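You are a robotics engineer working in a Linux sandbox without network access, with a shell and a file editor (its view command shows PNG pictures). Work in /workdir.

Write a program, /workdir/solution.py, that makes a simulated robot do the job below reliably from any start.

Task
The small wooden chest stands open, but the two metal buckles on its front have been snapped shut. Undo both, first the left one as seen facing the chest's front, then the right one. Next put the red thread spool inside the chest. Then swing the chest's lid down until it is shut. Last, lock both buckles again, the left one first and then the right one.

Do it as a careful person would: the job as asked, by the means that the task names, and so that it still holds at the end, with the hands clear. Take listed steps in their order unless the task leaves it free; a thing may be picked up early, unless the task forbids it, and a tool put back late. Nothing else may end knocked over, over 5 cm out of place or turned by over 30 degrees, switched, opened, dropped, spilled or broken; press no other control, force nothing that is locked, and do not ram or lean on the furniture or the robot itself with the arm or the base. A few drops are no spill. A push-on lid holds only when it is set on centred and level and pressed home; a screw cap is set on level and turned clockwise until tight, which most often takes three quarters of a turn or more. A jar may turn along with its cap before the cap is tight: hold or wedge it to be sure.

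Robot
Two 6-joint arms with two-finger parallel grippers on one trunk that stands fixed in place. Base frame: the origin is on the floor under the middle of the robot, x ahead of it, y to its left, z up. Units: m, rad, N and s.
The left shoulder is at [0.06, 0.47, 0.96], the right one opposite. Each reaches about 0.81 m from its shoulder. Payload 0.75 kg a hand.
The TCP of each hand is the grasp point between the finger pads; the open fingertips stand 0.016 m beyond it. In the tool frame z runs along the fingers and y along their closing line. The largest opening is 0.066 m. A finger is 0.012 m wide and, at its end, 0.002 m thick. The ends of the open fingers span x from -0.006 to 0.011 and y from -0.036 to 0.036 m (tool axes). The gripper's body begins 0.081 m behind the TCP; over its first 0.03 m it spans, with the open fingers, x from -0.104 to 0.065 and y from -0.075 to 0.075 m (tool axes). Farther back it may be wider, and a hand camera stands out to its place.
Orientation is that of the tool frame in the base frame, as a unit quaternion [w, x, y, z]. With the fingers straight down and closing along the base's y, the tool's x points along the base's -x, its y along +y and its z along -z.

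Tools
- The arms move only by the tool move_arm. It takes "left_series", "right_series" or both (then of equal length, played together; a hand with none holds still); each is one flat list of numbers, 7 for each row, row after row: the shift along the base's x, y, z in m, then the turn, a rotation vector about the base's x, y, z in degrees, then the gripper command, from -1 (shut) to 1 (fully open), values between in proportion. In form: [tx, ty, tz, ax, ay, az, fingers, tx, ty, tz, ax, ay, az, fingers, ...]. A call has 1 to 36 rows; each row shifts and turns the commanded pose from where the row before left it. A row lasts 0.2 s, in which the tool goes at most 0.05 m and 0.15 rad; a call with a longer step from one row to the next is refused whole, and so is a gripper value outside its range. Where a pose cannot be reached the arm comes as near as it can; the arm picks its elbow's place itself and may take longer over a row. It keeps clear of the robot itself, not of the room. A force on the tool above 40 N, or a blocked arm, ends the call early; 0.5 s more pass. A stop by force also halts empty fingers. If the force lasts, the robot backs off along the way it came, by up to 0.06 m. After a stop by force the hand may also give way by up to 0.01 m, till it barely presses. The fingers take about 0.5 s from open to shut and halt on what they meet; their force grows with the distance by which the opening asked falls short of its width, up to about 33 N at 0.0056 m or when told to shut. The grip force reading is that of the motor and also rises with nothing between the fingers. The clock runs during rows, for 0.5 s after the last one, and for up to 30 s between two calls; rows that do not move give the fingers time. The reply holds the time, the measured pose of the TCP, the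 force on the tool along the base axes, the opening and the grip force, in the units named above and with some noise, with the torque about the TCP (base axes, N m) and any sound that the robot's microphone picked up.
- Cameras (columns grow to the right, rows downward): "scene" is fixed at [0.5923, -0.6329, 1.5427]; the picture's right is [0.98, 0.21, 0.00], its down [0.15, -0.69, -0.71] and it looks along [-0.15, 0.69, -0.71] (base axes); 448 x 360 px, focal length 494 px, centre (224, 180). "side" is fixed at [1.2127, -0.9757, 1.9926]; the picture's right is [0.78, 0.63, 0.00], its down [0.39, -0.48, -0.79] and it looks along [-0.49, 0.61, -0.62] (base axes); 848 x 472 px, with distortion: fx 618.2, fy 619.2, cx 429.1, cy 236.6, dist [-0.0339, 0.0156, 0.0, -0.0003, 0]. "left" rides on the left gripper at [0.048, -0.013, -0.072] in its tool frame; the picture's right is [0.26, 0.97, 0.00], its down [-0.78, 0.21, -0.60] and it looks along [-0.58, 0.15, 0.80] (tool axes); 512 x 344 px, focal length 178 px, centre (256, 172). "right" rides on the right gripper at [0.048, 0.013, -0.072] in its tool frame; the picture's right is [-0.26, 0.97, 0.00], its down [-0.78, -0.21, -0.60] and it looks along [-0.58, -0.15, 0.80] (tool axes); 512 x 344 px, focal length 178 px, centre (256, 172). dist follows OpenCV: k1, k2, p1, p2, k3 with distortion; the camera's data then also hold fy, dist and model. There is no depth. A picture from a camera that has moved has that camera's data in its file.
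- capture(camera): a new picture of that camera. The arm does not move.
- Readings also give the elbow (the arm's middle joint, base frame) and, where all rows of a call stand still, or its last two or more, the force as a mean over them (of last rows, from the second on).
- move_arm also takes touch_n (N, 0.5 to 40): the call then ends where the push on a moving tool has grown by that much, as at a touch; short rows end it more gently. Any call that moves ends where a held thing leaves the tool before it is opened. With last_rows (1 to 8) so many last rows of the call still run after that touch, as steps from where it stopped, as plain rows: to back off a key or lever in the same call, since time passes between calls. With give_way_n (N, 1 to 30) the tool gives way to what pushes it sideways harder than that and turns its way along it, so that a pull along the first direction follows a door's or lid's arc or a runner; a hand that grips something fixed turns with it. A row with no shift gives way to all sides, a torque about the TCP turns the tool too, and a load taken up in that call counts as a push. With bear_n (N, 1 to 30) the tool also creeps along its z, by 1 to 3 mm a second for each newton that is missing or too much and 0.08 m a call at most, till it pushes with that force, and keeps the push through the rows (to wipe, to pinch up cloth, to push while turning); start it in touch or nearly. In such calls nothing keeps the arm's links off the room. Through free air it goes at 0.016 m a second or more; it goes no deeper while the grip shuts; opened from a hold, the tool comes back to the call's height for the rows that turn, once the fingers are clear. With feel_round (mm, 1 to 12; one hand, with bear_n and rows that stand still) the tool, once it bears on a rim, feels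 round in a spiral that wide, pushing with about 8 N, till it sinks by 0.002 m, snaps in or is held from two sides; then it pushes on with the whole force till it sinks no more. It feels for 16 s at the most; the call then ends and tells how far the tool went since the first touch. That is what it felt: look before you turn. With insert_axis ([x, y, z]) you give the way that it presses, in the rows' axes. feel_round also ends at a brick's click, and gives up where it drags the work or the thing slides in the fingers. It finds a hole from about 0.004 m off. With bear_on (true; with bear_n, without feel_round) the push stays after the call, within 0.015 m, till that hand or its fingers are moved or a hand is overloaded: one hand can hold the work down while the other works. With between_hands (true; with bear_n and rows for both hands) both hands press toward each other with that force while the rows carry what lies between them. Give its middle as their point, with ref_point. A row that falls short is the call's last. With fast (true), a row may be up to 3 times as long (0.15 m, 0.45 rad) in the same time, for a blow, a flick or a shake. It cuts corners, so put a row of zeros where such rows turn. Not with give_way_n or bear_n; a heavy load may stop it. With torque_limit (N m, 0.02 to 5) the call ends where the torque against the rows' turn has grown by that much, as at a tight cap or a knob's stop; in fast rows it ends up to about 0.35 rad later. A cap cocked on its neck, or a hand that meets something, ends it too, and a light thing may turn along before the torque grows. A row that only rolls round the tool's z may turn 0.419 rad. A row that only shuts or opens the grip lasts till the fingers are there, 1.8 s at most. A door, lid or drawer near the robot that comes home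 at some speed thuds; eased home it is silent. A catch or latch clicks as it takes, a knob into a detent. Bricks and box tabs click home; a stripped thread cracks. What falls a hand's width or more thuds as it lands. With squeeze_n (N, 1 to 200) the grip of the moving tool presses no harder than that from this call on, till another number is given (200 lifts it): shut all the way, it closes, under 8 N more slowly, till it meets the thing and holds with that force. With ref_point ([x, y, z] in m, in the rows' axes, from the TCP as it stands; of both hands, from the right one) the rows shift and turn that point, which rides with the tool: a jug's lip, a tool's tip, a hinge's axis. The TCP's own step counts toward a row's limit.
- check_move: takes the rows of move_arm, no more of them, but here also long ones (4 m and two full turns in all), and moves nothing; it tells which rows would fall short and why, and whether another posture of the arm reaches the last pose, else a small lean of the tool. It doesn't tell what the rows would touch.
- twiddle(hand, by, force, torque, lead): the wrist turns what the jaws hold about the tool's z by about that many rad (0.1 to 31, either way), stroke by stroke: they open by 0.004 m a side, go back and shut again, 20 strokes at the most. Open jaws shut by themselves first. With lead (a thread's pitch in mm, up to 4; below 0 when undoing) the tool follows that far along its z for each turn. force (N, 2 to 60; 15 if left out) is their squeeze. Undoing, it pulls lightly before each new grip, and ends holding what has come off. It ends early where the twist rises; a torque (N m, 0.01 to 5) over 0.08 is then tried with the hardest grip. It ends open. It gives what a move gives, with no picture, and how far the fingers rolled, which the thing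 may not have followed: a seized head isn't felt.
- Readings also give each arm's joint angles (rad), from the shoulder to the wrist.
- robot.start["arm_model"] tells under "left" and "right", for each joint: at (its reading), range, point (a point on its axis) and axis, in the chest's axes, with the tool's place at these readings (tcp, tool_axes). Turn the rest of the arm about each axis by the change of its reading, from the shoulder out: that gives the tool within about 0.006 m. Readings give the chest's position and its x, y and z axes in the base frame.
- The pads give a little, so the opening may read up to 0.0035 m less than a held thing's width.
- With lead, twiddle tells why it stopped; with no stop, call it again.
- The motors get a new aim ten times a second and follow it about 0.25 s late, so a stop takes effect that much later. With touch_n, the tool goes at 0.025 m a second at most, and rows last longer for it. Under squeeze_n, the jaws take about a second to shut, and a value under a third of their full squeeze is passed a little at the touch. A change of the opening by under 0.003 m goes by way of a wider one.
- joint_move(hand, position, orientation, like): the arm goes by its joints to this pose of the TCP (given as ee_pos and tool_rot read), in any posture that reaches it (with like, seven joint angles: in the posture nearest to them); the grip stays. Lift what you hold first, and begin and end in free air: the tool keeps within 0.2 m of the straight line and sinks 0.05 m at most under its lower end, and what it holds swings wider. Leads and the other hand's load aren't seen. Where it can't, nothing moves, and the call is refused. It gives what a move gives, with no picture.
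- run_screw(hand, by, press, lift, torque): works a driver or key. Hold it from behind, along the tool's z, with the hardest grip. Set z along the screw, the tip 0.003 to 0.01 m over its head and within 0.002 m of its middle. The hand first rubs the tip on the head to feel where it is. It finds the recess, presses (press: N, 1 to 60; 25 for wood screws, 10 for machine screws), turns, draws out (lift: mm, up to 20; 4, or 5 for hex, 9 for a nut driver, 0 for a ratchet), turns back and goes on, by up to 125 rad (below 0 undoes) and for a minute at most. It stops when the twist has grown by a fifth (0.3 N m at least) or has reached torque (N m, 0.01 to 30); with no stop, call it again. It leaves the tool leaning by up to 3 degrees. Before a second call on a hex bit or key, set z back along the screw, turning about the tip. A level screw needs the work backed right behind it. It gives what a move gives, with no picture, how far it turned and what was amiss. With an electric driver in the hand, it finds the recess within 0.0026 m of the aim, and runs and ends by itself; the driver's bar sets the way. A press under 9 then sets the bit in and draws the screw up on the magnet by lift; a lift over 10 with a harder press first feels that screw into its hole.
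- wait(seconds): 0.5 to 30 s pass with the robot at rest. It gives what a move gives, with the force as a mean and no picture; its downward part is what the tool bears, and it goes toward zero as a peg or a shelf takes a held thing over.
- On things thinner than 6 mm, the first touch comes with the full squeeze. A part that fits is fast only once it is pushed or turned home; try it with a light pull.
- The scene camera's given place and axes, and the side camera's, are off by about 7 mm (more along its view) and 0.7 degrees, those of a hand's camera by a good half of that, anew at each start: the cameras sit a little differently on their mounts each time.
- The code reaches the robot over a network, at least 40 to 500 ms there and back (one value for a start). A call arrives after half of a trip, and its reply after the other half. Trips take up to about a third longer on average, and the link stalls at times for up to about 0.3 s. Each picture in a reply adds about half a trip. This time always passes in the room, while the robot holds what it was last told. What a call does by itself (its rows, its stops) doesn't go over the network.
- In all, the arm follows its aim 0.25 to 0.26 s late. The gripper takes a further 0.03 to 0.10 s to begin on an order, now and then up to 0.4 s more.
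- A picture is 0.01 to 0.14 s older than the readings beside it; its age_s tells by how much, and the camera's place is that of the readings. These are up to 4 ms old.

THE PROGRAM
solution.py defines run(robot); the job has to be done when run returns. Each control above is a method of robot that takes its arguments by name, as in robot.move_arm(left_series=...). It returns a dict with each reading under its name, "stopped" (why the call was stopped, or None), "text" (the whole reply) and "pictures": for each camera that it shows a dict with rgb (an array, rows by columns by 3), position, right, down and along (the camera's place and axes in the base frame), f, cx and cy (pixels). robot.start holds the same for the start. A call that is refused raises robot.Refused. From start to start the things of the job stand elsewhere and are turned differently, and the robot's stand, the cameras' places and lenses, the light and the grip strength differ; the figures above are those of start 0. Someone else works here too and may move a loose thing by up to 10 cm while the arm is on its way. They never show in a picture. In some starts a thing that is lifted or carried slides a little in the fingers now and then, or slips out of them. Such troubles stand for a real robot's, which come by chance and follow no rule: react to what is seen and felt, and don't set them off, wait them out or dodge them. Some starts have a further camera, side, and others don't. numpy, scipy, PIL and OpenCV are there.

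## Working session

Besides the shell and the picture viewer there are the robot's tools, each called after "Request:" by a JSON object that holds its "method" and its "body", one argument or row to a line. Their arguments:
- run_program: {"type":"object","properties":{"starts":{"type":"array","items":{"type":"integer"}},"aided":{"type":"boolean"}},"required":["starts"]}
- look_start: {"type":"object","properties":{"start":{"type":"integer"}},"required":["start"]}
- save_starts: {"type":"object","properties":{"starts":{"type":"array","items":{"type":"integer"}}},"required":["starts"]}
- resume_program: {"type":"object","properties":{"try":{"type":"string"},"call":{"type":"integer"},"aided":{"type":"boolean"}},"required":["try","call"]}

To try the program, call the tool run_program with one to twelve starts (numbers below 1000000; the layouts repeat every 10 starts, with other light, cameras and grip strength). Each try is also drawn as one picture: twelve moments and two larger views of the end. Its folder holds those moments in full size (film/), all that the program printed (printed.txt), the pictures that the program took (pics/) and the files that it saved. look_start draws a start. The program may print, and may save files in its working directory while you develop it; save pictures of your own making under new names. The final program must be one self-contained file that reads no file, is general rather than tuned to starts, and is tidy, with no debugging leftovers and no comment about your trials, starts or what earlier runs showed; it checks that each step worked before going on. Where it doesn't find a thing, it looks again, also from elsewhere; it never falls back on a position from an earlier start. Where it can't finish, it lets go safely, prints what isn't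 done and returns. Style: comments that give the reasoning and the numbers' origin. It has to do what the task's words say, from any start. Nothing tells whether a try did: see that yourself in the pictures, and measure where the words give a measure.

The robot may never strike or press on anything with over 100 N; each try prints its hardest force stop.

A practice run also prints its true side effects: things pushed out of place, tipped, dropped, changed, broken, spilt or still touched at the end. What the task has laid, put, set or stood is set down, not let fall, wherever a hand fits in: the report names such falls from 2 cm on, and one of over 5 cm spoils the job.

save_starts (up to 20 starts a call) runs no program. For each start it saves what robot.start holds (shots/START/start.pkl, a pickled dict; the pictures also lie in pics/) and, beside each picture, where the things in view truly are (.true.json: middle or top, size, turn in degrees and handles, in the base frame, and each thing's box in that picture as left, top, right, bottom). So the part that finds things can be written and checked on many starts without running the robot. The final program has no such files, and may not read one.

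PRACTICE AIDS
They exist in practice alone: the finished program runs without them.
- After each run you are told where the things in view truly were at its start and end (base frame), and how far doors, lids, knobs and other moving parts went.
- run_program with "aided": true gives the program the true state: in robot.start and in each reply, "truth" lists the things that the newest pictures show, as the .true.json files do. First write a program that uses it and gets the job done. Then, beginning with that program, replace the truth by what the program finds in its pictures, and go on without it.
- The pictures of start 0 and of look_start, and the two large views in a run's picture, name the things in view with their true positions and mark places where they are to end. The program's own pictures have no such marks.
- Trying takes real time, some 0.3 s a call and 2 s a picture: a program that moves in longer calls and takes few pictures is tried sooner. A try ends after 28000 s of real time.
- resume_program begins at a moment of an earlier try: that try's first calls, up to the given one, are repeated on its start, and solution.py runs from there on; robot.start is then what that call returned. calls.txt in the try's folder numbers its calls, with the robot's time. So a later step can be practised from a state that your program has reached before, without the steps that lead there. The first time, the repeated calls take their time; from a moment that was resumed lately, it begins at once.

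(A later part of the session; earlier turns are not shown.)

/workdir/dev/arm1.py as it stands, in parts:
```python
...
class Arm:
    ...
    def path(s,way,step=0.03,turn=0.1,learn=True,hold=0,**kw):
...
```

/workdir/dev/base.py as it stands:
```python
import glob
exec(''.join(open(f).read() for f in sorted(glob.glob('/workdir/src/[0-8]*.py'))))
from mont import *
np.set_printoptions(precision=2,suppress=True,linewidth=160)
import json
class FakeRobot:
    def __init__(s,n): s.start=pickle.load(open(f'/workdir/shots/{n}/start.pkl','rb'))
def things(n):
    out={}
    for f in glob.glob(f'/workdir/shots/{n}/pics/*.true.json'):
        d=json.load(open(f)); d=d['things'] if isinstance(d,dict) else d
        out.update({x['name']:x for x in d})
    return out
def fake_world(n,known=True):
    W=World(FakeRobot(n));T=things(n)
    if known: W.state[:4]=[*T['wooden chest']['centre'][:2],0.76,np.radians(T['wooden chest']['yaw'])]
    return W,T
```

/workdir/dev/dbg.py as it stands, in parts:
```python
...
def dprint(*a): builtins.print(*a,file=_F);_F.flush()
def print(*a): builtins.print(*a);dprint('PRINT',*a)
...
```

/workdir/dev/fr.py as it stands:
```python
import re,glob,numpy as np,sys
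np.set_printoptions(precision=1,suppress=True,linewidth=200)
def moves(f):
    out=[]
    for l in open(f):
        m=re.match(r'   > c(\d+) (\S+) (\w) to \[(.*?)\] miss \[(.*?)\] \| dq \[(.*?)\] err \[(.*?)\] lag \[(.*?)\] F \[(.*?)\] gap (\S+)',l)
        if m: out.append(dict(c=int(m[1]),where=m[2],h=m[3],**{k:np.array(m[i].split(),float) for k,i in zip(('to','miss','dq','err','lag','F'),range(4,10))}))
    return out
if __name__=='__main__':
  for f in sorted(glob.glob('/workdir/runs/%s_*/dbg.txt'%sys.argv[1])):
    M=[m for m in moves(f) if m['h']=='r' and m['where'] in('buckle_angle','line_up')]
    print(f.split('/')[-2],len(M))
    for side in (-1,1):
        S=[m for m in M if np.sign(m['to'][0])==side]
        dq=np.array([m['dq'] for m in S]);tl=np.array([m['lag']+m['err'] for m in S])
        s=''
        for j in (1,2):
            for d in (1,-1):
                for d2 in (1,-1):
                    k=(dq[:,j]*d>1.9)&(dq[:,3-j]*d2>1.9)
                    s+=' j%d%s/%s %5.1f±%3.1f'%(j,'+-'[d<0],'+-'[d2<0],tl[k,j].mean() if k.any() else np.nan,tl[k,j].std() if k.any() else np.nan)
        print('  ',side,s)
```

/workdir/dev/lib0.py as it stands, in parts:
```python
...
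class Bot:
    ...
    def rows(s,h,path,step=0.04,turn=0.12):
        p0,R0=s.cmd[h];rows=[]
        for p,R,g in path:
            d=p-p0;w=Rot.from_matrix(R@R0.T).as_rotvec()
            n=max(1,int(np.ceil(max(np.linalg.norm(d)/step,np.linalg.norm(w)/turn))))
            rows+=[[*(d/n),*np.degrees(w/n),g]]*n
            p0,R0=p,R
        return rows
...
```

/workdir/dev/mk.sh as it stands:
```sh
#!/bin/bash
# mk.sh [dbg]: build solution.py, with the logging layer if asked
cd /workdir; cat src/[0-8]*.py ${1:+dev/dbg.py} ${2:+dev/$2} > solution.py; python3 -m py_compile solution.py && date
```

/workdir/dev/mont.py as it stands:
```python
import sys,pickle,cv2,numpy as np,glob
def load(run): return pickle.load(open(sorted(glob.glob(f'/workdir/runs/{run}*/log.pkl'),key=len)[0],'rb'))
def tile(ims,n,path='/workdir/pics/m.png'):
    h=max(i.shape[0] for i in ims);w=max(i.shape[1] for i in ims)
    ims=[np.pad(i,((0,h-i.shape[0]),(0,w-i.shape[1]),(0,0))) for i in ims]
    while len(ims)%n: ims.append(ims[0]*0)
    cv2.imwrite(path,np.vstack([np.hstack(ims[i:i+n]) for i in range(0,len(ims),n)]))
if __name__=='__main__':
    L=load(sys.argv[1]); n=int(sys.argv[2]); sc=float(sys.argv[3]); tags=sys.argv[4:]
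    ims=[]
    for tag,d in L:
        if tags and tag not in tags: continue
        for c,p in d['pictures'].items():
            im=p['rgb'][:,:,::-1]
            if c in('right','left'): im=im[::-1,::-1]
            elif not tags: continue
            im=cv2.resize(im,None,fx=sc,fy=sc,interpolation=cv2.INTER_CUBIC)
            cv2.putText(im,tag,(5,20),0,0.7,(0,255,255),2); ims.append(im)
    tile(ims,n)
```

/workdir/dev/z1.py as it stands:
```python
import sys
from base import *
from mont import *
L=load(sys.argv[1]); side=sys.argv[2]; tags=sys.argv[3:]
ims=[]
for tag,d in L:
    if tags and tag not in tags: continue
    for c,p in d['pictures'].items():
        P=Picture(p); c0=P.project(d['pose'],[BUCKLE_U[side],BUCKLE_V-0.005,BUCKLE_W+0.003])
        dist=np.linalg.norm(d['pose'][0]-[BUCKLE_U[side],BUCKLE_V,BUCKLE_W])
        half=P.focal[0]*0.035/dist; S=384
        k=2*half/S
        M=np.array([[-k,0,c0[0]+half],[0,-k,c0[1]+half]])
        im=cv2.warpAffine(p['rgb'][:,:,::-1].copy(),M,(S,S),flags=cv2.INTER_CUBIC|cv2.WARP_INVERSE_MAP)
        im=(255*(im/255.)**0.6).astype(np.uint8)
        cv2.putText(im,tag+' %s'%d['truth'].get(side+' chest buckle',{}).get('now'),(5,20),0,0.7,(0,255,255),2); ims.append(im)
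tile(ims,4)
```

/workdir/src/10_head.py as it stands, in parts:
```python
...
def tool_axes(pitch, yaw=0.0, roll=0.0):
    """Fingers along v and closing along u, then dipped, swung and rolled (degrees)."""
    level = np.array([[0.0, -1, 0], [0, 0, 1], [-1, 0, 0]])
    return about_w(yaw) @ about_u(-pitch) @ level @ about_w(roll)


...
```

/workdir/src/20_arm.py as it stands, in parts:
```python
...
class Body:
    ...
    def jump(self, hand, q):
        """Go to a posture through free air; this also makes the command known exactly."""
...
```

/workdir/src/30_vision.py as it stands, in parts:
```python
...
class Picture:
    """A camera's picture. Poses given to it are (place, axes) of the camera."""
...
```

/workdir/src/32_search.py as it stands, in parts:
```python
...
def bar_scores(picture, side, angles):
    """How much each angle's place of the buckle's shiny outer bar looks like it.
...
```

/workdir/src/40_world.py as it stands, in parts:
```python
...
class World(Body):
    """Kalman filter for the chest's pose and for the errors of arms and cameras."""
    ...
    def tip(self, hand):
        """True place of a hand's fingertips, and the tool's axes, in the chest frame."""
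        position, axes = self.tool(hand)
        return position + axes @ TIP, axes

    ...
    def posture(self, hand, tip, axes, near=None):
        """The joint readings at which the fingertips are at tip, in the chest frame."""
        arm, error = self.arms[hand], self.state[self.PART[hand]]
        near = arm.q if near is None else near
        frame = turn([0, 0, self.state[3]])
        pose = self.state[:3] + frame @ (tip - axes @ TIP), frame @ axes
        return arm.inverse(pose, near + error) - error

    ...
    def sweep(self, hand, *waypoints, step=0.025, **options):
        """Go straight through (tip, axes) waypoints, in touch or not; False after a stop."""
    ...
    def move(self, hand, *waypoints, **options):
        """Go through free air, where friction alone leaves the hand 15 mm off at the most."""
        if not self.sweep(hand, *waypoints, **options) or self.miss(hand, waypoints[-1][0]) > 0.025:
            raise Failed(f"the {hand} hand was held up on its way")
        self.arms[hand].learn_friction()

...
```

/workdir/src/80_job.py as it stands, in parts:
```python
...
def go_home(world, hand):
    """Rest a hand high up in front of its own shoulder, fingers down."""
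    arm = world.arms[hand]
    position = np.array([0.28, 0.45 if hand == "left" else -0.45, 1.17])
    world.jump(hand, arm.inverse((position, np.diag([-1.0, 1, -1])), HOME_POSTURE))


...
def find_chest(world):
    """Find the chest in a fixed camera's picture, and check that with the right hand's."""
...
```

View /workdir/runs/014_start12/film.png

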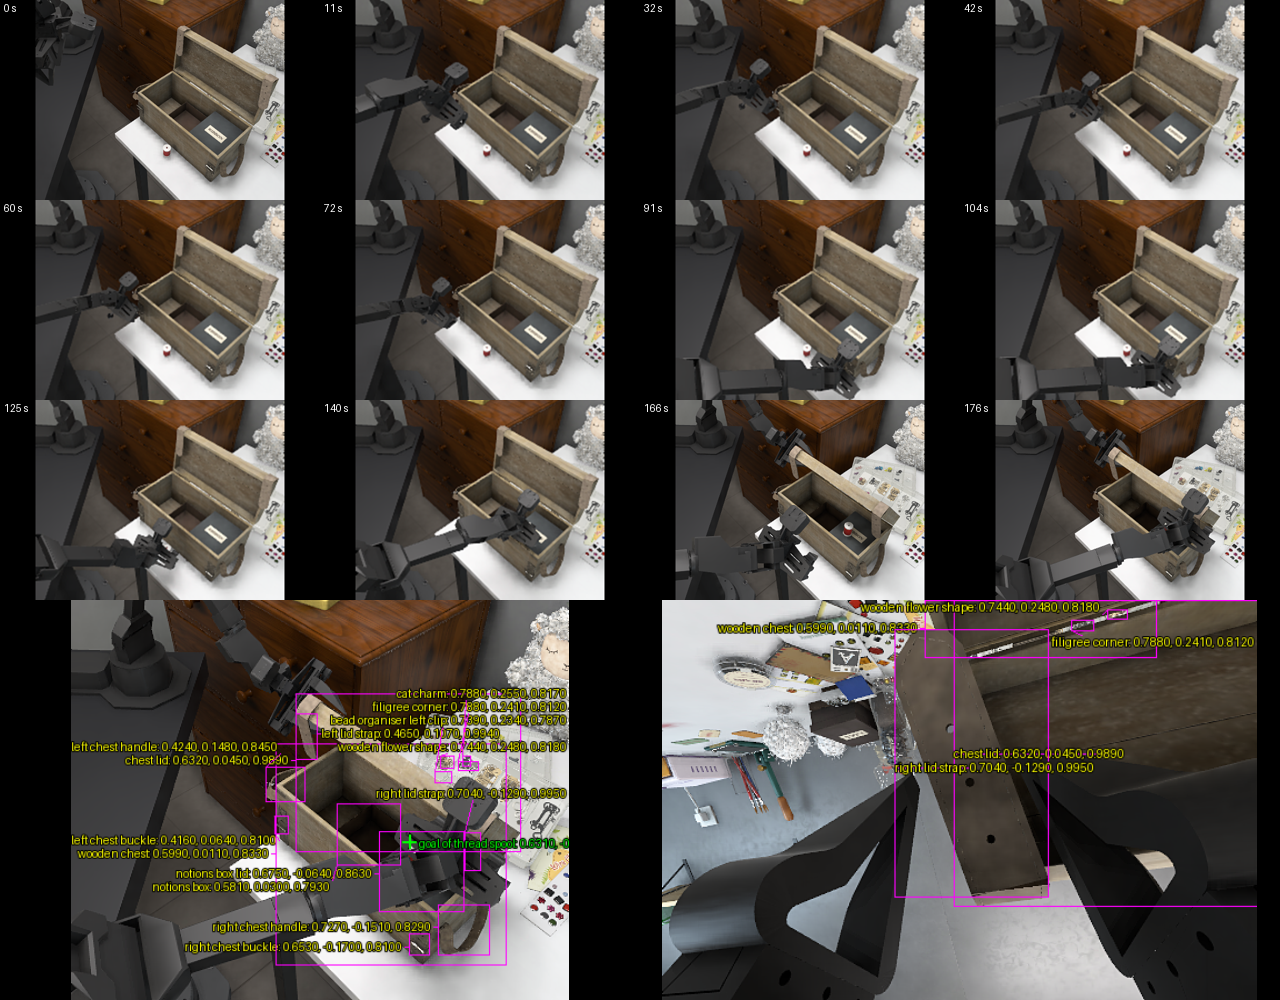

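```bash
cd /workdir/dev; cat > fr5.py <<'E'
from fr import *
from collections import defaultdict
D=defaultdict(list);Fm=defaultdict(list)
for f in sorted(glob.glob('/workdir/runs/%s_*/dbg.txt'%sys.argv[1])):
    stop=min([int(re.match(r'   ! (\d+)',l)[1]) for l in open(f) if 'stopped' in l]+[999]) if len(sys.argv)<3 else 999
    for h in 'rl':
        M=[m for m in moves(f) if m['h']==h and (m['c']<stop or h=='l')]
        for a,b in zip(M,M[1:]):
            Fm[h,b['where']].append(np.linalg.norm(b['F']))
            if b['where'] in('pull_loop','push_loop','lower_lid') and h=='r': continue
            d=np.linalg.norm(a['to']-b['to'])
            kind='slow' if d<17 and a['where']==b['where'] else ('far' if b['to'][1]>-70 and h=='r' else 'fast')
            for j in range(6):
                s=np.sign(b['dq'][j])
                if abs(b['dq'][j])>=2 and (b['dq'][j]+b['err'][j])*s>=2: D[h,j,int(s),kind].append(b['lag'][j]+b['err'][j])
for h in 'rl':
  for j in range(6):
    print(h,j,' | '.join('%s%s %5.1f±%4.1f(%d)'%('+-'[s<0],k,np.median(D[h,j,s,k]),np.std(D[h,j,s,k]),len(D[h,j,s,k])) for s in (1,-1) for k in('slow','fast','far') if D[h,j,s,k]))
print({k:int(max(v)) for k,v in Fm.items()})
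E
python3 fr5.py 014; grep -E "lower_lid|take_right|lid_angle|pinch at \[1.. +-?[0-9.]+ 2" ../runs/014_start{1,7}/dbg.txt -h | cut -c1-190
```

```text
r 0 +slow  -2.5± 1.3(18) | +fast  -3.0± 2.4(112) | +far  -1.0± 2.5(15) | -slow   2.0± 1.5(31) | -fast   3.0± 2.3(132) | -far   3.0± 2.2(19)
r 1 +slow   5.0± 3.0(49) | +fast   4.5± 3.0(158) | +far   7.0± 4.7(25) | -slow  51.0± 3.3(8) | -fast  45.0± 9.8(125) | -far  54.0± 3.0(13)
r 2 +slow  -4.5± 5.5(22) | +fast  -3.0± 6.7(157) | +far  -1.0±11.3(20) | -slow  16.0± 4.8(53) | -fast  16.0± 5.4(118) | -far  19.0± 6.2(18)
r 3 +slow   0.5±12.1(54) | +fast  -4.0±13.0(129) | +far  -5.0± 7.5(16) | -slow  -4.0±11.6(29) | -fast   4.0±12.7(150) | -far   3.5± 7.1(22)
r 4 +slow  -2.0± 4.7(37) | +fast  -4.0± 5.0(126) | +far  -1.0± 3.6(27) | -slow   6.0± 4.7(29) | -fast   5.0± 5.4(153) | -far   4.0± 7.5(11)
r 5 +slow   2.0±13.2(27) | +fast  -3.0±13.3(154) | +far  -7.0± 8.7(22) | -slow   1.0±12.8(52) | -fast   3.0±13.5(127) | -far   5.0± 8.1(15)
l 0 +fast  -2.0± 3.4(81) | -fast   3.5± 3.3(14)
l 1 +fast   2.0± 3.1(46) | -fast  32.0±13.0(55)
l 2 +fast  -1.0± 7.2(60) | -fast  16.0± 2.5(36)
l 3 +fast  -3.5± 9.5(66) | -fast   4.0± 6.2(29)
l 4 +fast  -2.0± 4.5(46) | -fast   8.5± 4.8(54)
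l 5 +fast  -4.5± 5.6(50) | -fast   5.0± 8.0(45)
{('r', 'buckle_angle'): 22, ('r', 'line_up'): 25, ('r', 'pull_loop'): 9, ('r', 'swing_buckle'): 24, ('r', 'push_loop'): 24, ('r', 'find_spool'): 21, ('r', 'pick_spool'): 19, ('r', 'set_spool_down'): 37, ('r', 'lid_angle'): 19, ('r', 'take_right_strap'): 31, ('r', 'lower_lid'): 29, ('r', 'withdraw'): 10, ('l', 'tip_lid'): 14, ('l', 'lower_lid'): 17, ('l', 'withdraw'): 11}
   > c85 lid_angle r to [ 100. -220.  220.] miss [-0.5  0.6  2.8] | dq [-306 -133  392  662 -473 -824] err [  6  -5  -4 -29  -4  28] lag [ 4 48 -3  1  7 -3] F [17  7 -1] gap 60.1
24 c86 t115 lid_angle right tip [  99.5 -219.4  222.8] gap 60.1 | L=40 LB=3 LLS=48 RB=3 RLS=47 C(0.601 0.007 -45) S[ 85.6 -24.7 133. ] tilt 0
25 c87 t115 lid_angle scene | L=40 LB=3 LLS=48 RB=3 RLS=47 C(0.601 0.007 -45) S[ 85.6 -24.7 133. ] tilt 0
  = lid_angle [32.0, 54.0] 42.0
   > c88 take_right_strap r to [174.8 -75.  226.1] miss [ 1.5 -0.   3.7] | dq [ -59  471 -612  262   32 -227] err [-3 -3 -1 11  0 -7] lag [ 7  5 27 -7 -7  0] F [-22  -6   0] gap 50.2
26 c89 t119 take_right_strap right tip [176.3 -75.  229.8] gap 50.2 | L=40 LB=3 LLS=48 RB=3 RLS=47 C(0.601 0.007 -45) S[ 85.6 -24.7 133. ] tilt 0
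   > c90 take_right_strap r to [174.8 -31.7 201.1] miss [0.3 1.  0.6] | dq [  43  197 -260 -157    9  186] err [ -2   5  -7  15   5 -18] lag [-2  4 26  0 -7  0] F [-25 -10   0] gap 50.2
   > c92 take_right_strap r to [167.9 -72.5 210.1] miss [ -1.8   1.4 -10.6] | dq [   0 -108   43 -329  203  316] err [ 4 18 -6 -6  2  7] lag [-3 45 23  8 -5 -8] F [-2 -1 -6] gap 23.1
   > c94 lower_lid l to [-208.    51.2  201.7] miss [ 0.5 -0.7  3.8] | dq [-44 -74 146 -33 -75  -8] err [ 2 -6 -1  1 -2 -3] lag [ 1 44 -2 -2  8  5] F [11 -6 -9] gap 49.9
   > c95 lower_lid l to [-210.   -15.5  195.9] miss [0.5 0.4 3.9] | dq [ 214 -205  -12   86  583  701] err [  3  -6   0  19  -1 -22] lag [-3 41 16 -2 -3 -1] F [  0   1 -11] gap 0.0
   > c96 lower_lid l to [-166.   -15.5  195.9] miss [ 0.1 -0.8 -3.1] | dq [  19  117 -165  -12   58   31] err [ 1  7  1  0 -5  1] lag [-1  0 15  6 -3 -8] F [-11   8   1] gap 0.0
   > c97 lower_lid l to [-166.   -73.5  220.9] miss [ 0.2  2.9 -0.1] | dq [ 171  -73  -13  414  100 -324] err [ -9   0  -2 -27   5  25] lag [-1 39 16 -2 -6  1] F [ -1   4 -11] gap 0.0
   > c98 lower_lid r to [165.3 -96.5 173.6] miss [ -2.5  -1.1 -12.7] | dq [ -19  -71  239  143 -146 -175] err [ 2 15  9 12 -2 10] lag [ 5 45 -6  1  5  2] F [27 12 -4] gap 23.7
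   > c98 lower_lid l to [-166.   -98.3  185.1] miss [-0.7  1.5 -1.2] | dq [  82   88   30  167 -127 -123] err [-1 -2  0 14 10 -9] lag [-1  3 -2 -2  7  1] F [1 0 5] gap 0.0
   > c99 lower_lid r to [ 163.9 -105.5  129.1] miss [-2.7 -1.3 -4.4] | dq [  -6   14   99  150 -102 -196] err [ 1  3  9 19  0  2] lag [ 5  6 -6  1  5  2] F [3 2 4] gap 24.7
   > c99 lower_lid l to [-166.  -106.   144.3] miss [-0.4 -0.6 -0.4] | dq [  23  112   18  -20 -138   35] err [-1 -1  1 -8  4 10] lag [-1  3 -2  6  7 -8] F [ 2 -4  6] gap 0.0
   > c100 lower_lid r to [ 163.3 -106.1  106.1] miss [-2.4 -0.3 -3.5] | dq [   0   32   13   71  -41 -100] err [ 2  4  3 10  1 13] lag [ 5  6 -6  1  5  2] F [5 3 4] gap 25.0
   > c100 lower_lid l to [-166. -106.  125.] miss [-0.1 -0.6 -1.1] | dq [  1  56   2  -9 -62  10] err [ 2  1 -1  7  3  0] lag [-1  3 -2  6  7 -8] F [ 2 -1  6] gap 0.0
   > c101 lower_lid l to [-215. -106.  125.] miss [0.4 0.7 1.2] | dq [ 18 -94 189   1 -99  13] err [ 0 -2 -1  6 -2  5] lag [-1 39 -2 -2  7 -8] F [  8 -10  -9] gap 0.0
   > c102 lower_lid r to [ 162.4 -103.8   79.8] miss [-0.7  5.1  7.5] | dq [   1   46   -2   92  -36 -120] err [  2  -3  -9  32  -3 -11] lag [ 5  6 23  1  5  2] F [-16  -4   7] gap 24.9
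   > c107 lid_angle r to [ 100. -220.  220.] miss [0.7 0.8 1.4] | dq [  67 -334  499  104 -148  -85] err [-1  0 -4 -3  1 -5] lag [-3 45 -6  1  5  2] F [18  6  0] gap 65.4
27 c108 t155 lid_angle right tip [ 100.7 -219.2  221.4] gap 65.4 | L=-0 LB=3 LLS=-3 RB=3 RLS=-6 C(0.602 0.008 -46) S[ 86.  -23.3 133. ] tilt 0
28 c109 t155 lid_angle scene | L=-0 LB=3 LLS=-3 RB=3 RLS=-6 C(0.602 0.008 -46) S[ 86.  -23.3 133. ] tilt 0
  = lid_angle [] 1.0
   > c85 lid_angle r to [ 100. -220.  220.] miss [0.9 0.3 4.2] | dq [-347 -105  340  752 -396 -940] err [  1  -7  -3 -13  -3  10] lag [ 5 42 -3 -2  6  0] F [13  4  1] gap 59.6
25 c86 t115 lid_angle right tip [ 100.9 -219.7  224.2] gap 59.6 | L=42 LB=4 LLS=46 RB=4 RLS=45 C(0.565 -0.029 -45) S[ 88.4 -21.9 133. ] tilt 0
26 c87 t115 lid_angle scene | L=42 LB=4 LLS=46 RB=4 RLS=45 C(0.565 -0.029 -45) S[ 88.4 -21.9 133. ] tilt 0
  = lid_angle [32.0, 54.0] 44.0
   > c88 take_right_strap r to [175.1 -70.7 230.7] miss [ 1.2 -1.4 -0.4] | dq [ -35  471 -567  301   16 -258] err [-3 -2  4  0  1 -4] lag [ 6  7 13 -8 -3  5] F [-17  -3  -1] gap 49.8
27 c89 t119 take_right_strap right tip [176.3 -72.1 230.3] gap 49.8 | L=41 LB=4 LLS=46 RB=4 RLS=45 C(0.565 -0.029 -45) S[ 88.4 -21.9 133. ] tilt 0
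   > c90 take_right_strap r to [175.1 -27.4 205.7] miss [-0.6  1.  -0.8] | dq [  44  159 -183  -64  -23   94] err [ 2  3 -3 -3 -1  0] lag [-4  6 15 -3  5  4] F [-18  -7   2] gap 49.8
   > c92 take_right_strap r to [168.3 -68.3 214.6] miss [ -3.7   1.  -11.4] | dq [  -5 -110   28 -450  175  440] err [ 5 18 -1  1  4 10] lag [-3 39 13 -5 -3  4] F [ 5  1 -4] gap 22.9
   > c94 lower_lid l to [-208.6   57.6  201.4] miss [ 1.4 -1.9  3.7] | dq [-27 -75 150 -20 -76  -6] err [ 6 -5 -4  6  1 -8] lag [ 0 43 -1 -2  6  5] F [10 -7 -8] gap 49.8
   > c95 lower_lid l to [-210.   -11.3  200.5] miss [0.7 1.1 5.3] | dq [ 231 -200  -54  289  610  527] err [-2 -9 -3  3  1 -9] lag [-2 41 17 -3 -1 -2] F [  1   1 -10] gap 0.0
   > c96 lower_lid l to [-166.   -11.3  200.5] miss [-0.9 -0.4 -1.8] | dq [  -1  122 -165   -3   54    8] err [  2   3   6   7 -10  -3] lag [-2 -2 15  2  0 -6] F [-9  8  2] gap 0.0
   > c97 lower_lid l to [-166.   -69.3  225.5] miss [-0.1 -0.3  0.6] | dq [ 168  -43  -54  481   61 -401] err [ 0 -1  0 -1  1  3] lag [-3 37 18  0 -5 -1] F [  0   0 -10] gap 0.0
   > c98 lower_lid r to [165.3 -96.5 173.6] miss [ -4.    0.8 -11.6] | dq [ -26  -54  216  195 -128 -249] err [ 5 20  2 16  0 17] lag [ 5  8 -5 -9  4  3] F [9 6 2] gap 23.9
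   > c98 lower_lid l to [-166.   -98.3  185.1] miss [-1.6 -0.1 -4.4] | dq [  81  110   12   33 -135   21] err [ 0  4  6 -7  0 13] lag [-3 -1 -3  0  6 -8] F [2 0 6] gap 0.0
   > c99 lower_lid r to [ 163.9 -105.5  129.1] miss [-4.2  0.2 -2.5] | dq [ -11   25   90  211  -83 -271] err [ 4  3  4 13  5 21] lag [ 5  8 -5 -9  4  3] F [4 4 4] gap 25.1
   > c99 lower_lid l to [-166.  -106.   144.3] miss [-1.7 -0.7 -3.2] | dq [  21  106    5  -58 -112   80] err [ 4  3  3  9  2 -2] lag [-3 -1 -3  5  6 -8] F [ 1 -1  6] gap 0.0
   > c100 lower_lid r to [ 163.3 -106.1  106.1] miss [-3.7  0.6 -2.9] | dq [  -3   37   16  115  -34 -159] err [ 3  6  1 21  7  7] lag [ 5  8 -5 -9  4  3] F [2 2 4] gap 25.3
   > c100 lower_lid l to [-166. -106.  125.] miss [ 1.6 -0.7  0.1] | dq [ -4  51  -1 -45 -52  46] err [-1  0 -9  4 15  1] lag [ 3 -1 18  5  6 -8] F [-6  8  7] gap 0.0
   > c101 lower_lid l to [-215. -106.  125.] miss [-0.1  1.1 -0.9] | dq [  47  -89  192   10 -110   31] err [-4 -1  1 -6  7  8] lag [-3 37 -3  0  6 -8] F [  7 -11 -10] gap 0.0
   ! 102 move_arm lower_lid t 147.6 ['heard: thud']
   > c102 lower_lid r to [ 162.4 -103.8   79.8] miss [-2.   3.3  9. ] | dq [   1   51    0  124  -29 -160] err [  4 -13  -3   4   3  38] lag [ 5  8 -5 -9  4  3] F [-9  0  8] gap 24.6
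   > c107 lid_angle r to [ 100. -220.  220.] miss [ 0.4  2.1 -0.4] | dq [  50 -329  449  110 -115 -108] err [  1   5  -1  20  -9 -16] lag [-3 39 -5 -9  4  3] F [15  3 -1] gap 65.9
28 c108 t158 lid_angle right tip [ 100.4 -217.9  219.6] gap 65.9 | L=-0 LB=4 LLS=0 RB=4 RLS=-4 C(0.567 -0.027 -46) S[ 89.5 -22.5 133. ] tilt 0
29 c109 t158 lid_angle scene | L=-0 LB=4 LLS=0 RB=4 RLS=-4 C(0.567 -0.027 -46) S[ 89.5 -22.5 133. ] tilt 0
  = lid_angle [] 2.0
```

```bash
cd /workdir/dev; export OMP_NUM_THREADS=1; cat > bs.py <<'E'
from base import *
import sys,os
A=np.arange(-2.0,175);rows=[]
for r in sorted(sum([glob.glob('/workdir/runs/%s_*'%x) for x in sys.argv[1:]],[])):
    L=[(t,d) for t,d in load(os.path.basename(r)) if d['where']=='buckle_angle']
    for (t1,a),(t2,b) in zip(L,L[1:]):
        if not(a['tip']['right'][0][2]>0.11>b['tip']['right'][0][2]) or int(t2)-int(t1)!=1: continue
        side='left' if a['tip']['right'][0][0]<0 else 'right';sc=[]
        for d in (a,b):
            p=Picture(d['pictures']['right']);p.pose=d['pose'];p.covered=d['covered'];sc.append(bar_scores(p,side,A))
        s=sc[0]+sc[1];i=s.argmax();true=b['truth'].get(side+' chest buckle',{}).get('now',np.nan)
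        rows.append((s.max(),os.path.basename(r),t1,side,true,A[i],sc[0][i],sc[1][i],s[np.abs(A-A[i])>25].max(),p.softness))
rows.sort()
for x in rows[:14]: print('%.2f %s %s %s true %.0f est %.0f (%.2f %.2f) next %.2f soft %.2f'%x)
e=np.array([x[5]-x[4] for x in rows]);print(len(rows),np.nanmin(e),np.nanmax(e),np.median([x[0] for x in rows]),'least margin',sorted(round(x[0]-x[8],2) for x in rows)[:8])
E
python3 -u bs.py 013 014; python3 z1.py 014_start9 right 46 47
```

```text
0.25 014_start9 46 right true 6 est 11 (0.15 0.10) next -0.01 soft 1.00
0.41 014_start3 44 right true 2 est 6 (0.11 0.30) next 0.00 soft 1.12
0.41 014_start8 32 left true 1 est 5 (0.12 0.29) next 0.05 soft 1.03
0.49 014_start1 43 right true 3 est 7 (0.13 0.36) next 0.04 soft 1.00
0.49 014_start2 40 right true 5 est 7 (0.13 0.36) next 0.01 soft 1.00
0.52 014_start7 41 right true 4 est 7 (0.21 0.31) next 0.01 soft 1.00
0.53 014_start6 47 left true 170 est 164 (0.30 0.23) next -0.01 soft 1.11
0.54 014_start15 43 right true 2 est 5 (0.20 0.34) next 0.10 soft 1.19
0.55 014_start8 29 left true 2 est 5 (0.15 0.40) next 0.09 soft 1.02
0.56 013_start0 41 left true 1 est 5 (0.15 0.41) next 0.13 soft 1.03
0.57 014_start6 32 left true 2 est 7 (0.15 0.42) next 0.12 soft 1.10
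0.60 014_start6 35 left true 21 est 22 (0.40 0.19) next 0.30 soft 1.10
0.63 014_start4 32 left true 4 est 8 (0.27 0.37) next 0.20 soft 1.17
0.72 014_start6 52 right true 20 est 24 (0.51 0.21) next 0.19 soft 1.09
153 -11.299999999999997 7.300000000000001 1.0780747 least margin [np.float32(0.26), np.float32(0.29), np.float32(0.37), np.float32(0.41), np.float32(0.43), np.float32(0.43), np.float32(0.44), np.float32(0.45)]
```

View /workdir/pics/m.png

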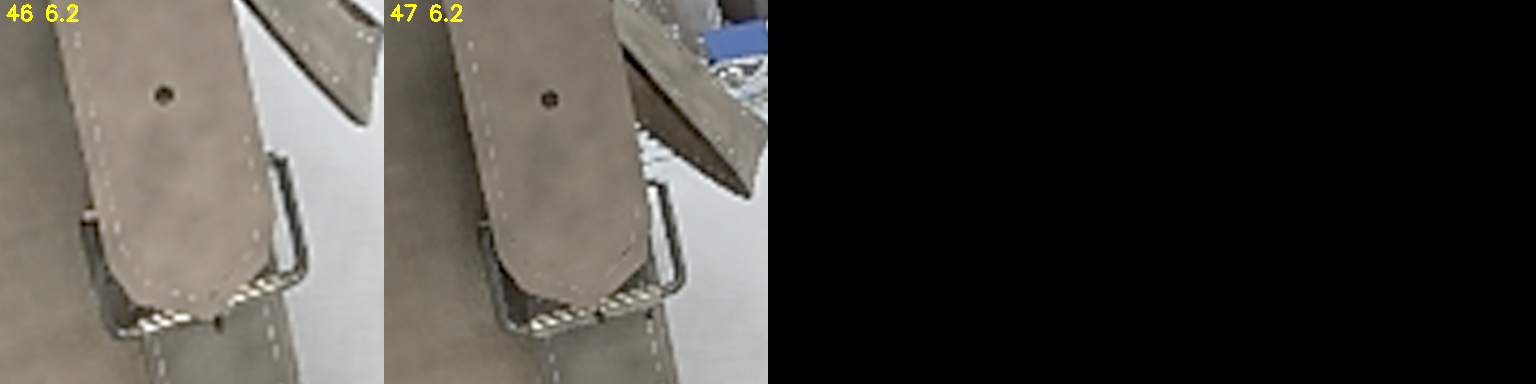

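```bash
cd /workdir/dev; cat > sp.py <<'E'
import re,glob,sys,numpy as np
np.set_printoptions(precision=0,suppress=True)
for f in sorted(glob.glob('/workdir/runs/%s_*/dbg.txt'%sys.argv[1]),key=lambda f:int(f.split('start')[1].split('/')[0])):
    s='';prev=None;pc=None
    for l in open(f):
        m=re.match(r'(\d+) c\d+ t\d+ (\S+).*C\((.*?)\)(?: S\[(.*?)\] tilt (\S+))?',l)
        if m:
            c=np.array(m[3].split(),float)
            if pc is None: pc=c
            if np.linalg.norm((c-pc)*[1,1,.003])>0.007: s+=' CHEST@%s:%s%s'%(m[1],m[2],(c-pc)*[1000,1000,1]);pc=c
            if m[4]:
                p=np.array(m[4].split(),float)
                if prev is None or np.linalg.norm(p-prev)>4: s+=' %s:%s%s/%s'%(m[1],m[2][:8],p,m[5]);prev=p
        if 'spot_spool' in l: s+=' =%s'%re.sub(r'[a-z().,\[\]]|64|  +',' ',l[18:]).split()[:4]
        if 'spool_in_hand' in l: s+=' H'+l[20:].strip()
        if 'pinch at' in l and float(l.split()[-1])<30 and float(l.split()[-3].strip(']'))<100: s+=' g'+l.split()[-1]
    print(f.split('/')[-2],s.replace("'",'').replace(',',''))
E
python3 sp.py 014
```

```text
014_start1  0:search[  46. -136.   21.]/0 =[950 0 48 -136] =[940 0 44 -134] g23.0 20:set_spoo[ 87. -23. 192.]/0 21:find_spo[ 86. -25. 133.]/0 =[934 0 91 -16]
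014_start2  0:search[   8. -120.   21.]/0 =[929 0 7 -120] =[923 0 6 -117] g23.1 20:set_spoo[ 86. -22. 192.]/0 21:find_spo[ 82. -23. 133.]/0 =[968 0 86 -14] CHEST@58:buckle_angle[8. 6. 2.]
014_start3  0:search[ -50. -177.   21.]/0 =[N] =[766 0 -54 -178] =[959 0 -49 -177] g23.1 21:set_spoo[ 81. -20. 190.]/1 22:find_spo[ 83. -23. 133.]/0 =[918 0 89 -15]
014_start4  0:search[ -57. -126.   21.]/0 =[726 0 -57 -129] =[928 0 -52 -124] g23.0 23:set_spoo[ 89. -17. 184.]/2 24:find_spo[ 88. -22. 133.]/0 =[950 0 94 -14]
014_start6  0:search[  56. -122.   21.]/0 =[957 0 58 -123] =[923 0 56 -122] g23.3 23:set_spoo[ 87. -19. 183.]/1 24:find_spo[ 88. -21. 133.]/0 =[948 0 93 -15]
014_start7  0:search[ 115. -134.   21.]/0 =[975 0 117 -135] 19:pick_spo[ 139. -117.   21.]/0 =[904 0 140 -115] =[913 0 140 -116] g22.5 21:set_spoo[ 88. -24. 188.]/1 22:find_spo[ 88. -22. 133.]/0 =[937 0 94 -13]
014_start8  0:search[ -34. -129.   21.]/0 =[941 0 -33 -130] =[927 0 -30 -128] g23.0 20:set_spoo[ 81. -26. 190.]/2 21:find_spo[ 83. -22. 133.]/0 =[978 0 88 -14]
014_start9  0:search[ -73. -134.   21.]/0 =[663 0 -77 -137] =[944 0 -71 -133] g22.7 20:set_spoo[ 83. -23. 189.]/1 21:find_spo[ 86. -24. 133.]/0 =[895 0 91 -16]Traceback (most recent call last):
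  File "/workdir/dev/sp.py", line 16, in <module>
    if 'pinch at' in l and float(l.split()[-1])<30 and float(l.split()[-3].strip(']'))<100: s+=' g'+l.split()[-1]
                                                       ~~~~~^^^^^^^^^^^^^^^^^^^^^^^^^^
ValueError: could not convert string to float: ''
```

```bash
cd /workdir/dev; sed -i "s/if 'pinch at' in l and float(l.split()\[-1\])<30 and .*/if 'pinch at' in l and float(l.split()[-1])<30 and float(l.split(']')[0].split()[-1])<100: s+=' g'+l.split()[-1]/" sp.py; cat > pn.py <<'E'
from fr import *
import os
for f in sorted(glob.glob('/workdir/runs/%s_*/dbg.txt'%sys.argv[1])):
    out=[];F={}
    for l in open(f):
        m=re.match(r'   > c(\d+) (\S+) r to \[(.*?)\] miss \[(.*?)\].* F \[(.*?)\]',l)
        if m:
            last=np.array(m[3].split(),float)+np.array(m[4].split(),float);w=m[2];F[w]=max(F.get(w,0),np.linalg.norm(np.array(m[5].split(),float)))
        m=re.match(r'      pinch at \[(.*?)\]',l)
        if m: out.append(w[0]+str(np.round(np.array(m[1].split(),float)-last).astype(int)))
    print(f.split('/')[-2],'F %.0f %.0f %.0f'%tuple(F.get(k,0) for k in('line_up','set_spool_down','take_right_strap')),' '.join(out))
E
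python3 pn.py 014
```

```text
014_start1 F 25 31 27 l[-1  1 -1] l[ 0 -2 -1] p[1 2 0] t[-2  1 -1] l[0 1 2] l[0 1 1] l[-2  2  1] l[0 1 3] l[-3  2 -2] l[-2  2  1] l[1 1 3] l[-1  1  3] l[-1  1  0]
014_start12 F 27 39 36 l[0 0 0] l[ 1  0 -2] l[-1  0  0] p[0 1 0] t[0 0 1]
014_start15 F 19 24 20 l[1 1 0] l[1 1 0] p[0 2 0] t[1 2 1] l[0 1 0] l[1 1 1] l[1 1 0] l[-1  1  0]
014_start2 F 32 38 32 l[-1  1  0] l[0 1 1] p[-1 -1  0] t[ 0  1 -1] l[0 1 1] l[0 2 1] l[-2  2  2] l[-2  1  2] l[0 0 0]
014_start3 F 23 31 21 l[0 0 0] l[0 1 0] p[0 1 0] t[-1  0  0] l[0 0 1] l[0 2 1] l[-1  0  1] l[-1  2  4] l[0 1 0]
014_start4 F 20 28 24 l[1 1 0] l[0 1 0] l[-1 -2 -3] p[-1  0  0] t[-2  0  0] l[-1  1  1] l[-1  1  1]
014_start6 F 20 23 21 l[0 1 0] l[1 0 0] l[0 0 0] p[0 1 0] t[-4  0 -1] l[0 2 2] l[-1 -1  0] l[0 0 2] l[ 0 -2 -3] l[-1 -1  0] l[-1  2  1] l[-1  1  0]
014_start7 F 20 24 19 l[1 0 0] l[0 2 1] p[ 0  1 -1] t[-1  2 -1] l[ 0  1 -1] l[-1 -3 -3] l[-1 -1 -1] l[-1 -1 -1]
014_start8 F 23 24 19 l[0 1 0] l[-1  0  0] p[0 1 0] t[0 2 0] l[0 1 0] l[-1 -1  0] l[0 2 0]
014_start9 F 21 27 22 l[ 0 -1 -1] l[0 0 1] p[ 0  1 -1] t[-3  2  2] l[0 1 0] l[ 0 -2 -1] l[0 2 3] l[ 0  0 -1]
```

```bash
cd /workdir; cat > dev/x1.py <<'E'


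def _run(robot):
    world=World(robot);go_home(world,'left');find_chest(world)
    arm=world.arms['right'];ax=tool_axes(43)
    def st(t): dprint(t,'tip',world.tip('right')[0]*1000,'q',np.round(arm.q,3).tolist(),'F',world.last['right_wrist_force'],world.last['stopped'])
    a=np.array([0.1,-0.12,0.21]);world.move('right',(a,ax));st('a')
    for v in (-0.04,-0.016,0.0,0.01):
        for back in (0,1):
            p=a if back else np.array([0.1,v,0.21])
            try:
                ok=world.sweep('right',(p,ax));st('sweep %s %s %s'%(v,back,ok))
                if not ok:
                    ok=world.sweep('right',(p,ax));st('  again %s'%ok)
            except Failed as e: dprint('failed',e)
    for v in (0.0,0.012):
        for back in (0,1):
            p=a if back else np.array([0.1,v,0.21])
            try: world.jump('right',world.posture('right',p,ax)-[0,0.045*back,0.016*(1-back),0,0,0]);st('jump %s %s'%(v,back))
            except Failed as e: dprint('failed',e);st('')
    # tiny jumps as a resync
    for i in range(3):
        world.jump('right',arm.q-arm.lag);st('resync');dprint(arm.lag*1000,world.t)
E
dev/mk.sh dbg x1.py
```

```text
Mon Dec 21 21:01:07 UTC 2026
```

Request:
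{"method": "run_program", "body": {
  "starts": [2],
  "aided": true
}}

```text
start 2: the program ran to its end; ended at 28 s after 16 calls; force stops 0; side effects: none; picture: runs/015_start2/film.png
truly, at the start (base frame, m): left chest buckle middle [0.415, 0.063, 0.842], turned to 170.0 degrees (shut 170.0, open 0.0); right chest buckle middle [0.651, -0.172, 0.842], turned to 170.0 degrees (shut 170.0, open 0.0); thread spool middle [0.519, -0.078, 0.781], turned -67.0 degrees; wooden chest middle [0.598, 0.012, 0.833], turned -45.0 degrees; chest lid middle [0.683, 0.097, 0.992], turned to 95.0 degrees (shut 0.0, open 95.0); sponge middle [0.459, 0.545, 1.029]; water jug middle [0.346, 0.714, 1.085], turned 155.0 degrees; top right pine drawer middle [0.525, 0.592, 0.872], slid to 0.0 (shut 0.0, open 0.3); left lid strap middle [0.552, 0.195, 1.039], turned to 88.0 degrees (shut 0.0, open -100.0); kettle switch middle [0.227, 0.881, 1.051], turned to 0.0 degrees (shut 0.0, open 14.0); spray bottle trigger middle [0.582, 0.801, 1.238], turned to -0.0 degrees (shut 0.0, open 20.0); spray bottle middle [0.615, 0.785, 1.148], turned -25.0 degrees
truly, at the end (base frame, m): left chest buckle middle [0.415, 0.063, 0.842], turned to 170.0 degrees (shut 170.0, open 0.0); right chest buckle middle [0.651, -0.172, 0.842], turned to 170.0 degrees (shut 170.0, open 0.0); thread spool middle [0.519, -0.078, 0.781], turned -67.0 degrees; wooden chest middle [0.598, 0.012, 0.833], turned -45.0 degrees; chest lid middle [0.683, 0.097, 0.992], turned to 95.0 degrees (shut 0.0, open 95.0); notions box lid middle [0.675, -0.063, 0.863], turned -45.0 degrees; right chest handle middle [0.726, -0.151, 0.829], turned to -50.0 degrees (shut -50.0, open 78.0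); right lid strap middle [0.791, -0.043, 1.04], turned to 88.0 degrees (shut 0.0, open -100.0); sponge middle [0.459, 0.545, 1.029]; notions box middle [0.581, 0.03, 0.793], turned -45.0 degrees; water jug middle [0.346, 0.714, 1.085], turned 155.0 degrees; left lid strap middle [0.552, 0.195, 1.039], turned to 88.0 degrees (shut 0.0, open -100.0); charm organiser right clip middle [0.823, 0.033, 0.788], turned to -0.0 degrees (shut 0.0, open 100.0); left chest handle middle [0.424, 0.149, 0.845], turned to -0.2 degrees (shut -50.0, open 78.0); top right pine drawer middle [0.525, 0.592, 0.872], slid to 0.0 (shut 0.0, open 0.3); charm organiser lid middle [0.81, 0.152, 0.827], turned to -0.0 degrees (shut 0.0, open 165.0)
truly, parts that move: left chest buckle turns from 170 (shut) to 0 (open) degrees: 170 at the start, 170 to 170 on the way, 170 at the end; right chest buckle turns from 170 (shut) to 0 (open) degrees: 170 at the start, 170 to 170 on the way, 170 at the end; chest lid turns from 0 (shut) to 95 (open) degrees: 95 at the start, 95 to 95 on the way, 95 at the end; top right pine drawer slides from 0 (shut) to 300 (open) mm: 0 at the start, 0 to 0 on the way, 0 at the end; left lid strap turns from 0 (shut) to -100 (open) degrees: 88 at the start, 88 to 88 on the way, 88 at the end; kettle switch turns from 0 (shut) to 14 (open) degrees: 0 at the start, 0 to 0 on the way, 0 at the end; spray bottle trigger turns from 0 (shut) to 20 (open) degrees: -0 at the start, -0 to -0 on the way, -0 at the end; left chest handle turns from -50 (shut) to 78 (open) degrees: -0.2 at the start, -0.2 to -0.2 on the way, -0.2 at the end
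```

```bash
cd /workdir; grep -v "^   >" runs/015_start2/dbg.txt | cut -c1-330
```

```text
0 c2 t1 search scene | L=95 LB=170 LLS=88 RB=170 C(0.598 0.012 -45) S[   7.8 -119.5   21. ] tilt 0
      fit 0.81 [-269.9  310.9 -758.8]
1 c4 t10 find_chest right tip [ -51.  -190.4  226.2] gap 66.2 | L=95 LB=170 LLS=88 RB=170 RLS=88 C(0.598 0.012 -45) S[   7.8 -119.5   21. ] tilt 0
      fit 0.87 [-8.9 -4.3  2.5]
a tip [ 100.4 -118.3  211.5] q [0.483, 0.463, 1.387, 0.417, 0.556, -0.541] F [-17.1, -8.6, -1.4] None
sweep -0.04 0 True tip [100.5 -41.5 207.1] q [0.522, 0.769, 0.862, 0.274, 0.757, -0.353] F [-26.4, -15.5, -4.9] None
sweep -0.04 1 True tip [ 100.4 -119.4  207.7] q [0.481, 0.463, 1.4, 0.433, 0.545, -0.557] F [20.3, 10.9, 0.0] None
sweep -0.016 0 True tip [ 99.8 -17.4 206.6] q [0.533, 0.92, 0.582, 0.237, 0.879, -0.295] F [-31.8, -18.6, -5.8] None
sweep -0.016 1 True tip [ 101.1 -119.5  209.6] q [0.479, 0.461, 1.396, 0.436, 0.551, -0.557] F [20.3, 10.4, 1.3] None
   FAILED the right arm can't reach [ 0.7 -0.1  1. ] ['_run', 'sweep', 'postures', 'posture', 'inverse']
failed the right arm can't reach [ 0.7 -0.1  1. ]
sweep 0.0 1 True tip [  99.6 -122.3  207.3] q [0.48, 0.458, 1.404, 0.431, 0.557, -0.557] F [11.8, 5.0, -3.8] None
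   FAILED the right arm can't reach [ 0.7 -0.   1. ] ['_run', 'sweep', 'postures', 'posture', 'inverse']
failed the right arm can't reach [ 0.7 -0.   1. ]
sweep 0.01 1 True tip [  98.7 -119.9  211. ] q [0.48, 0.457, 1.4, 0.447, 0.552, -0.555] F [-2.4, -0.7, -6.3] None
   FAILED the right arm can't reach [ 0.7 -0.1  1. ] ['<module>', 'run', '_run', 'posture', 'inverse']
failed the right arm can't reach [ 0.7 -0.1  1. ]
 tip [  98.7 -119.9  211. ] q [0.48, 0.457, 1.4, 0.447, 0.552, -0.555] F [-2.4, -0.7, -6.3] None
jump 0.0 1 tip [ 100.1 -120.1  211.5] q [0.481, 0.456, 1.398, 0.431, 0.552, -0.55] F [19.0, 9.1, 0.3] None
   FAILED the right arm can't reach [ 0.7 -0.   1. ] ['<module>', 'run', '_run', 'posture', 'inverse']
failed the right arm can't reach [ 0.7 -0.   1. ]
 tip [ 100.1 -120.1  211.5] q [0.481, 0.456, 1.398, 0.431, 0.552, -0.55] F [19.0, 9.1, 0.3] None
jump 0.012 1 tip [ 100.  -120.3  211.5] q [0.481, 0.456, 1.399, 0.431, 0.551, -0.55] F [18.7, 8.9, 0.0] None
resync tip [  99.9 -120.5  211.5] q [0.481, 0.455, 1.4, 0.431, 0.55, -0.55] F [17.0, 8.0, 0.1] None
[ 0.6 40.7  3.  -2.3 -2.2  4.8] 25.9
resync tip [  99.8 -120.5  211.6] q [0.481, 0.455, 1.401, 0.431, 0.551, -0.55] F [16.1, 8.1, -1.2] None
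[ 0.6 40.4  3.2 -2.3 -2.   4.8] 26.9
resync tip [ 100.  -120.7  211.7] q [0.481, 0.454, 1.401, 0.431, 0.551, -0.55] F [15.8, 6.8, -0.5] None
[ 0.3 40.   3.5 -2.4 -1.7  4.8] 28.0
cpu 7
```

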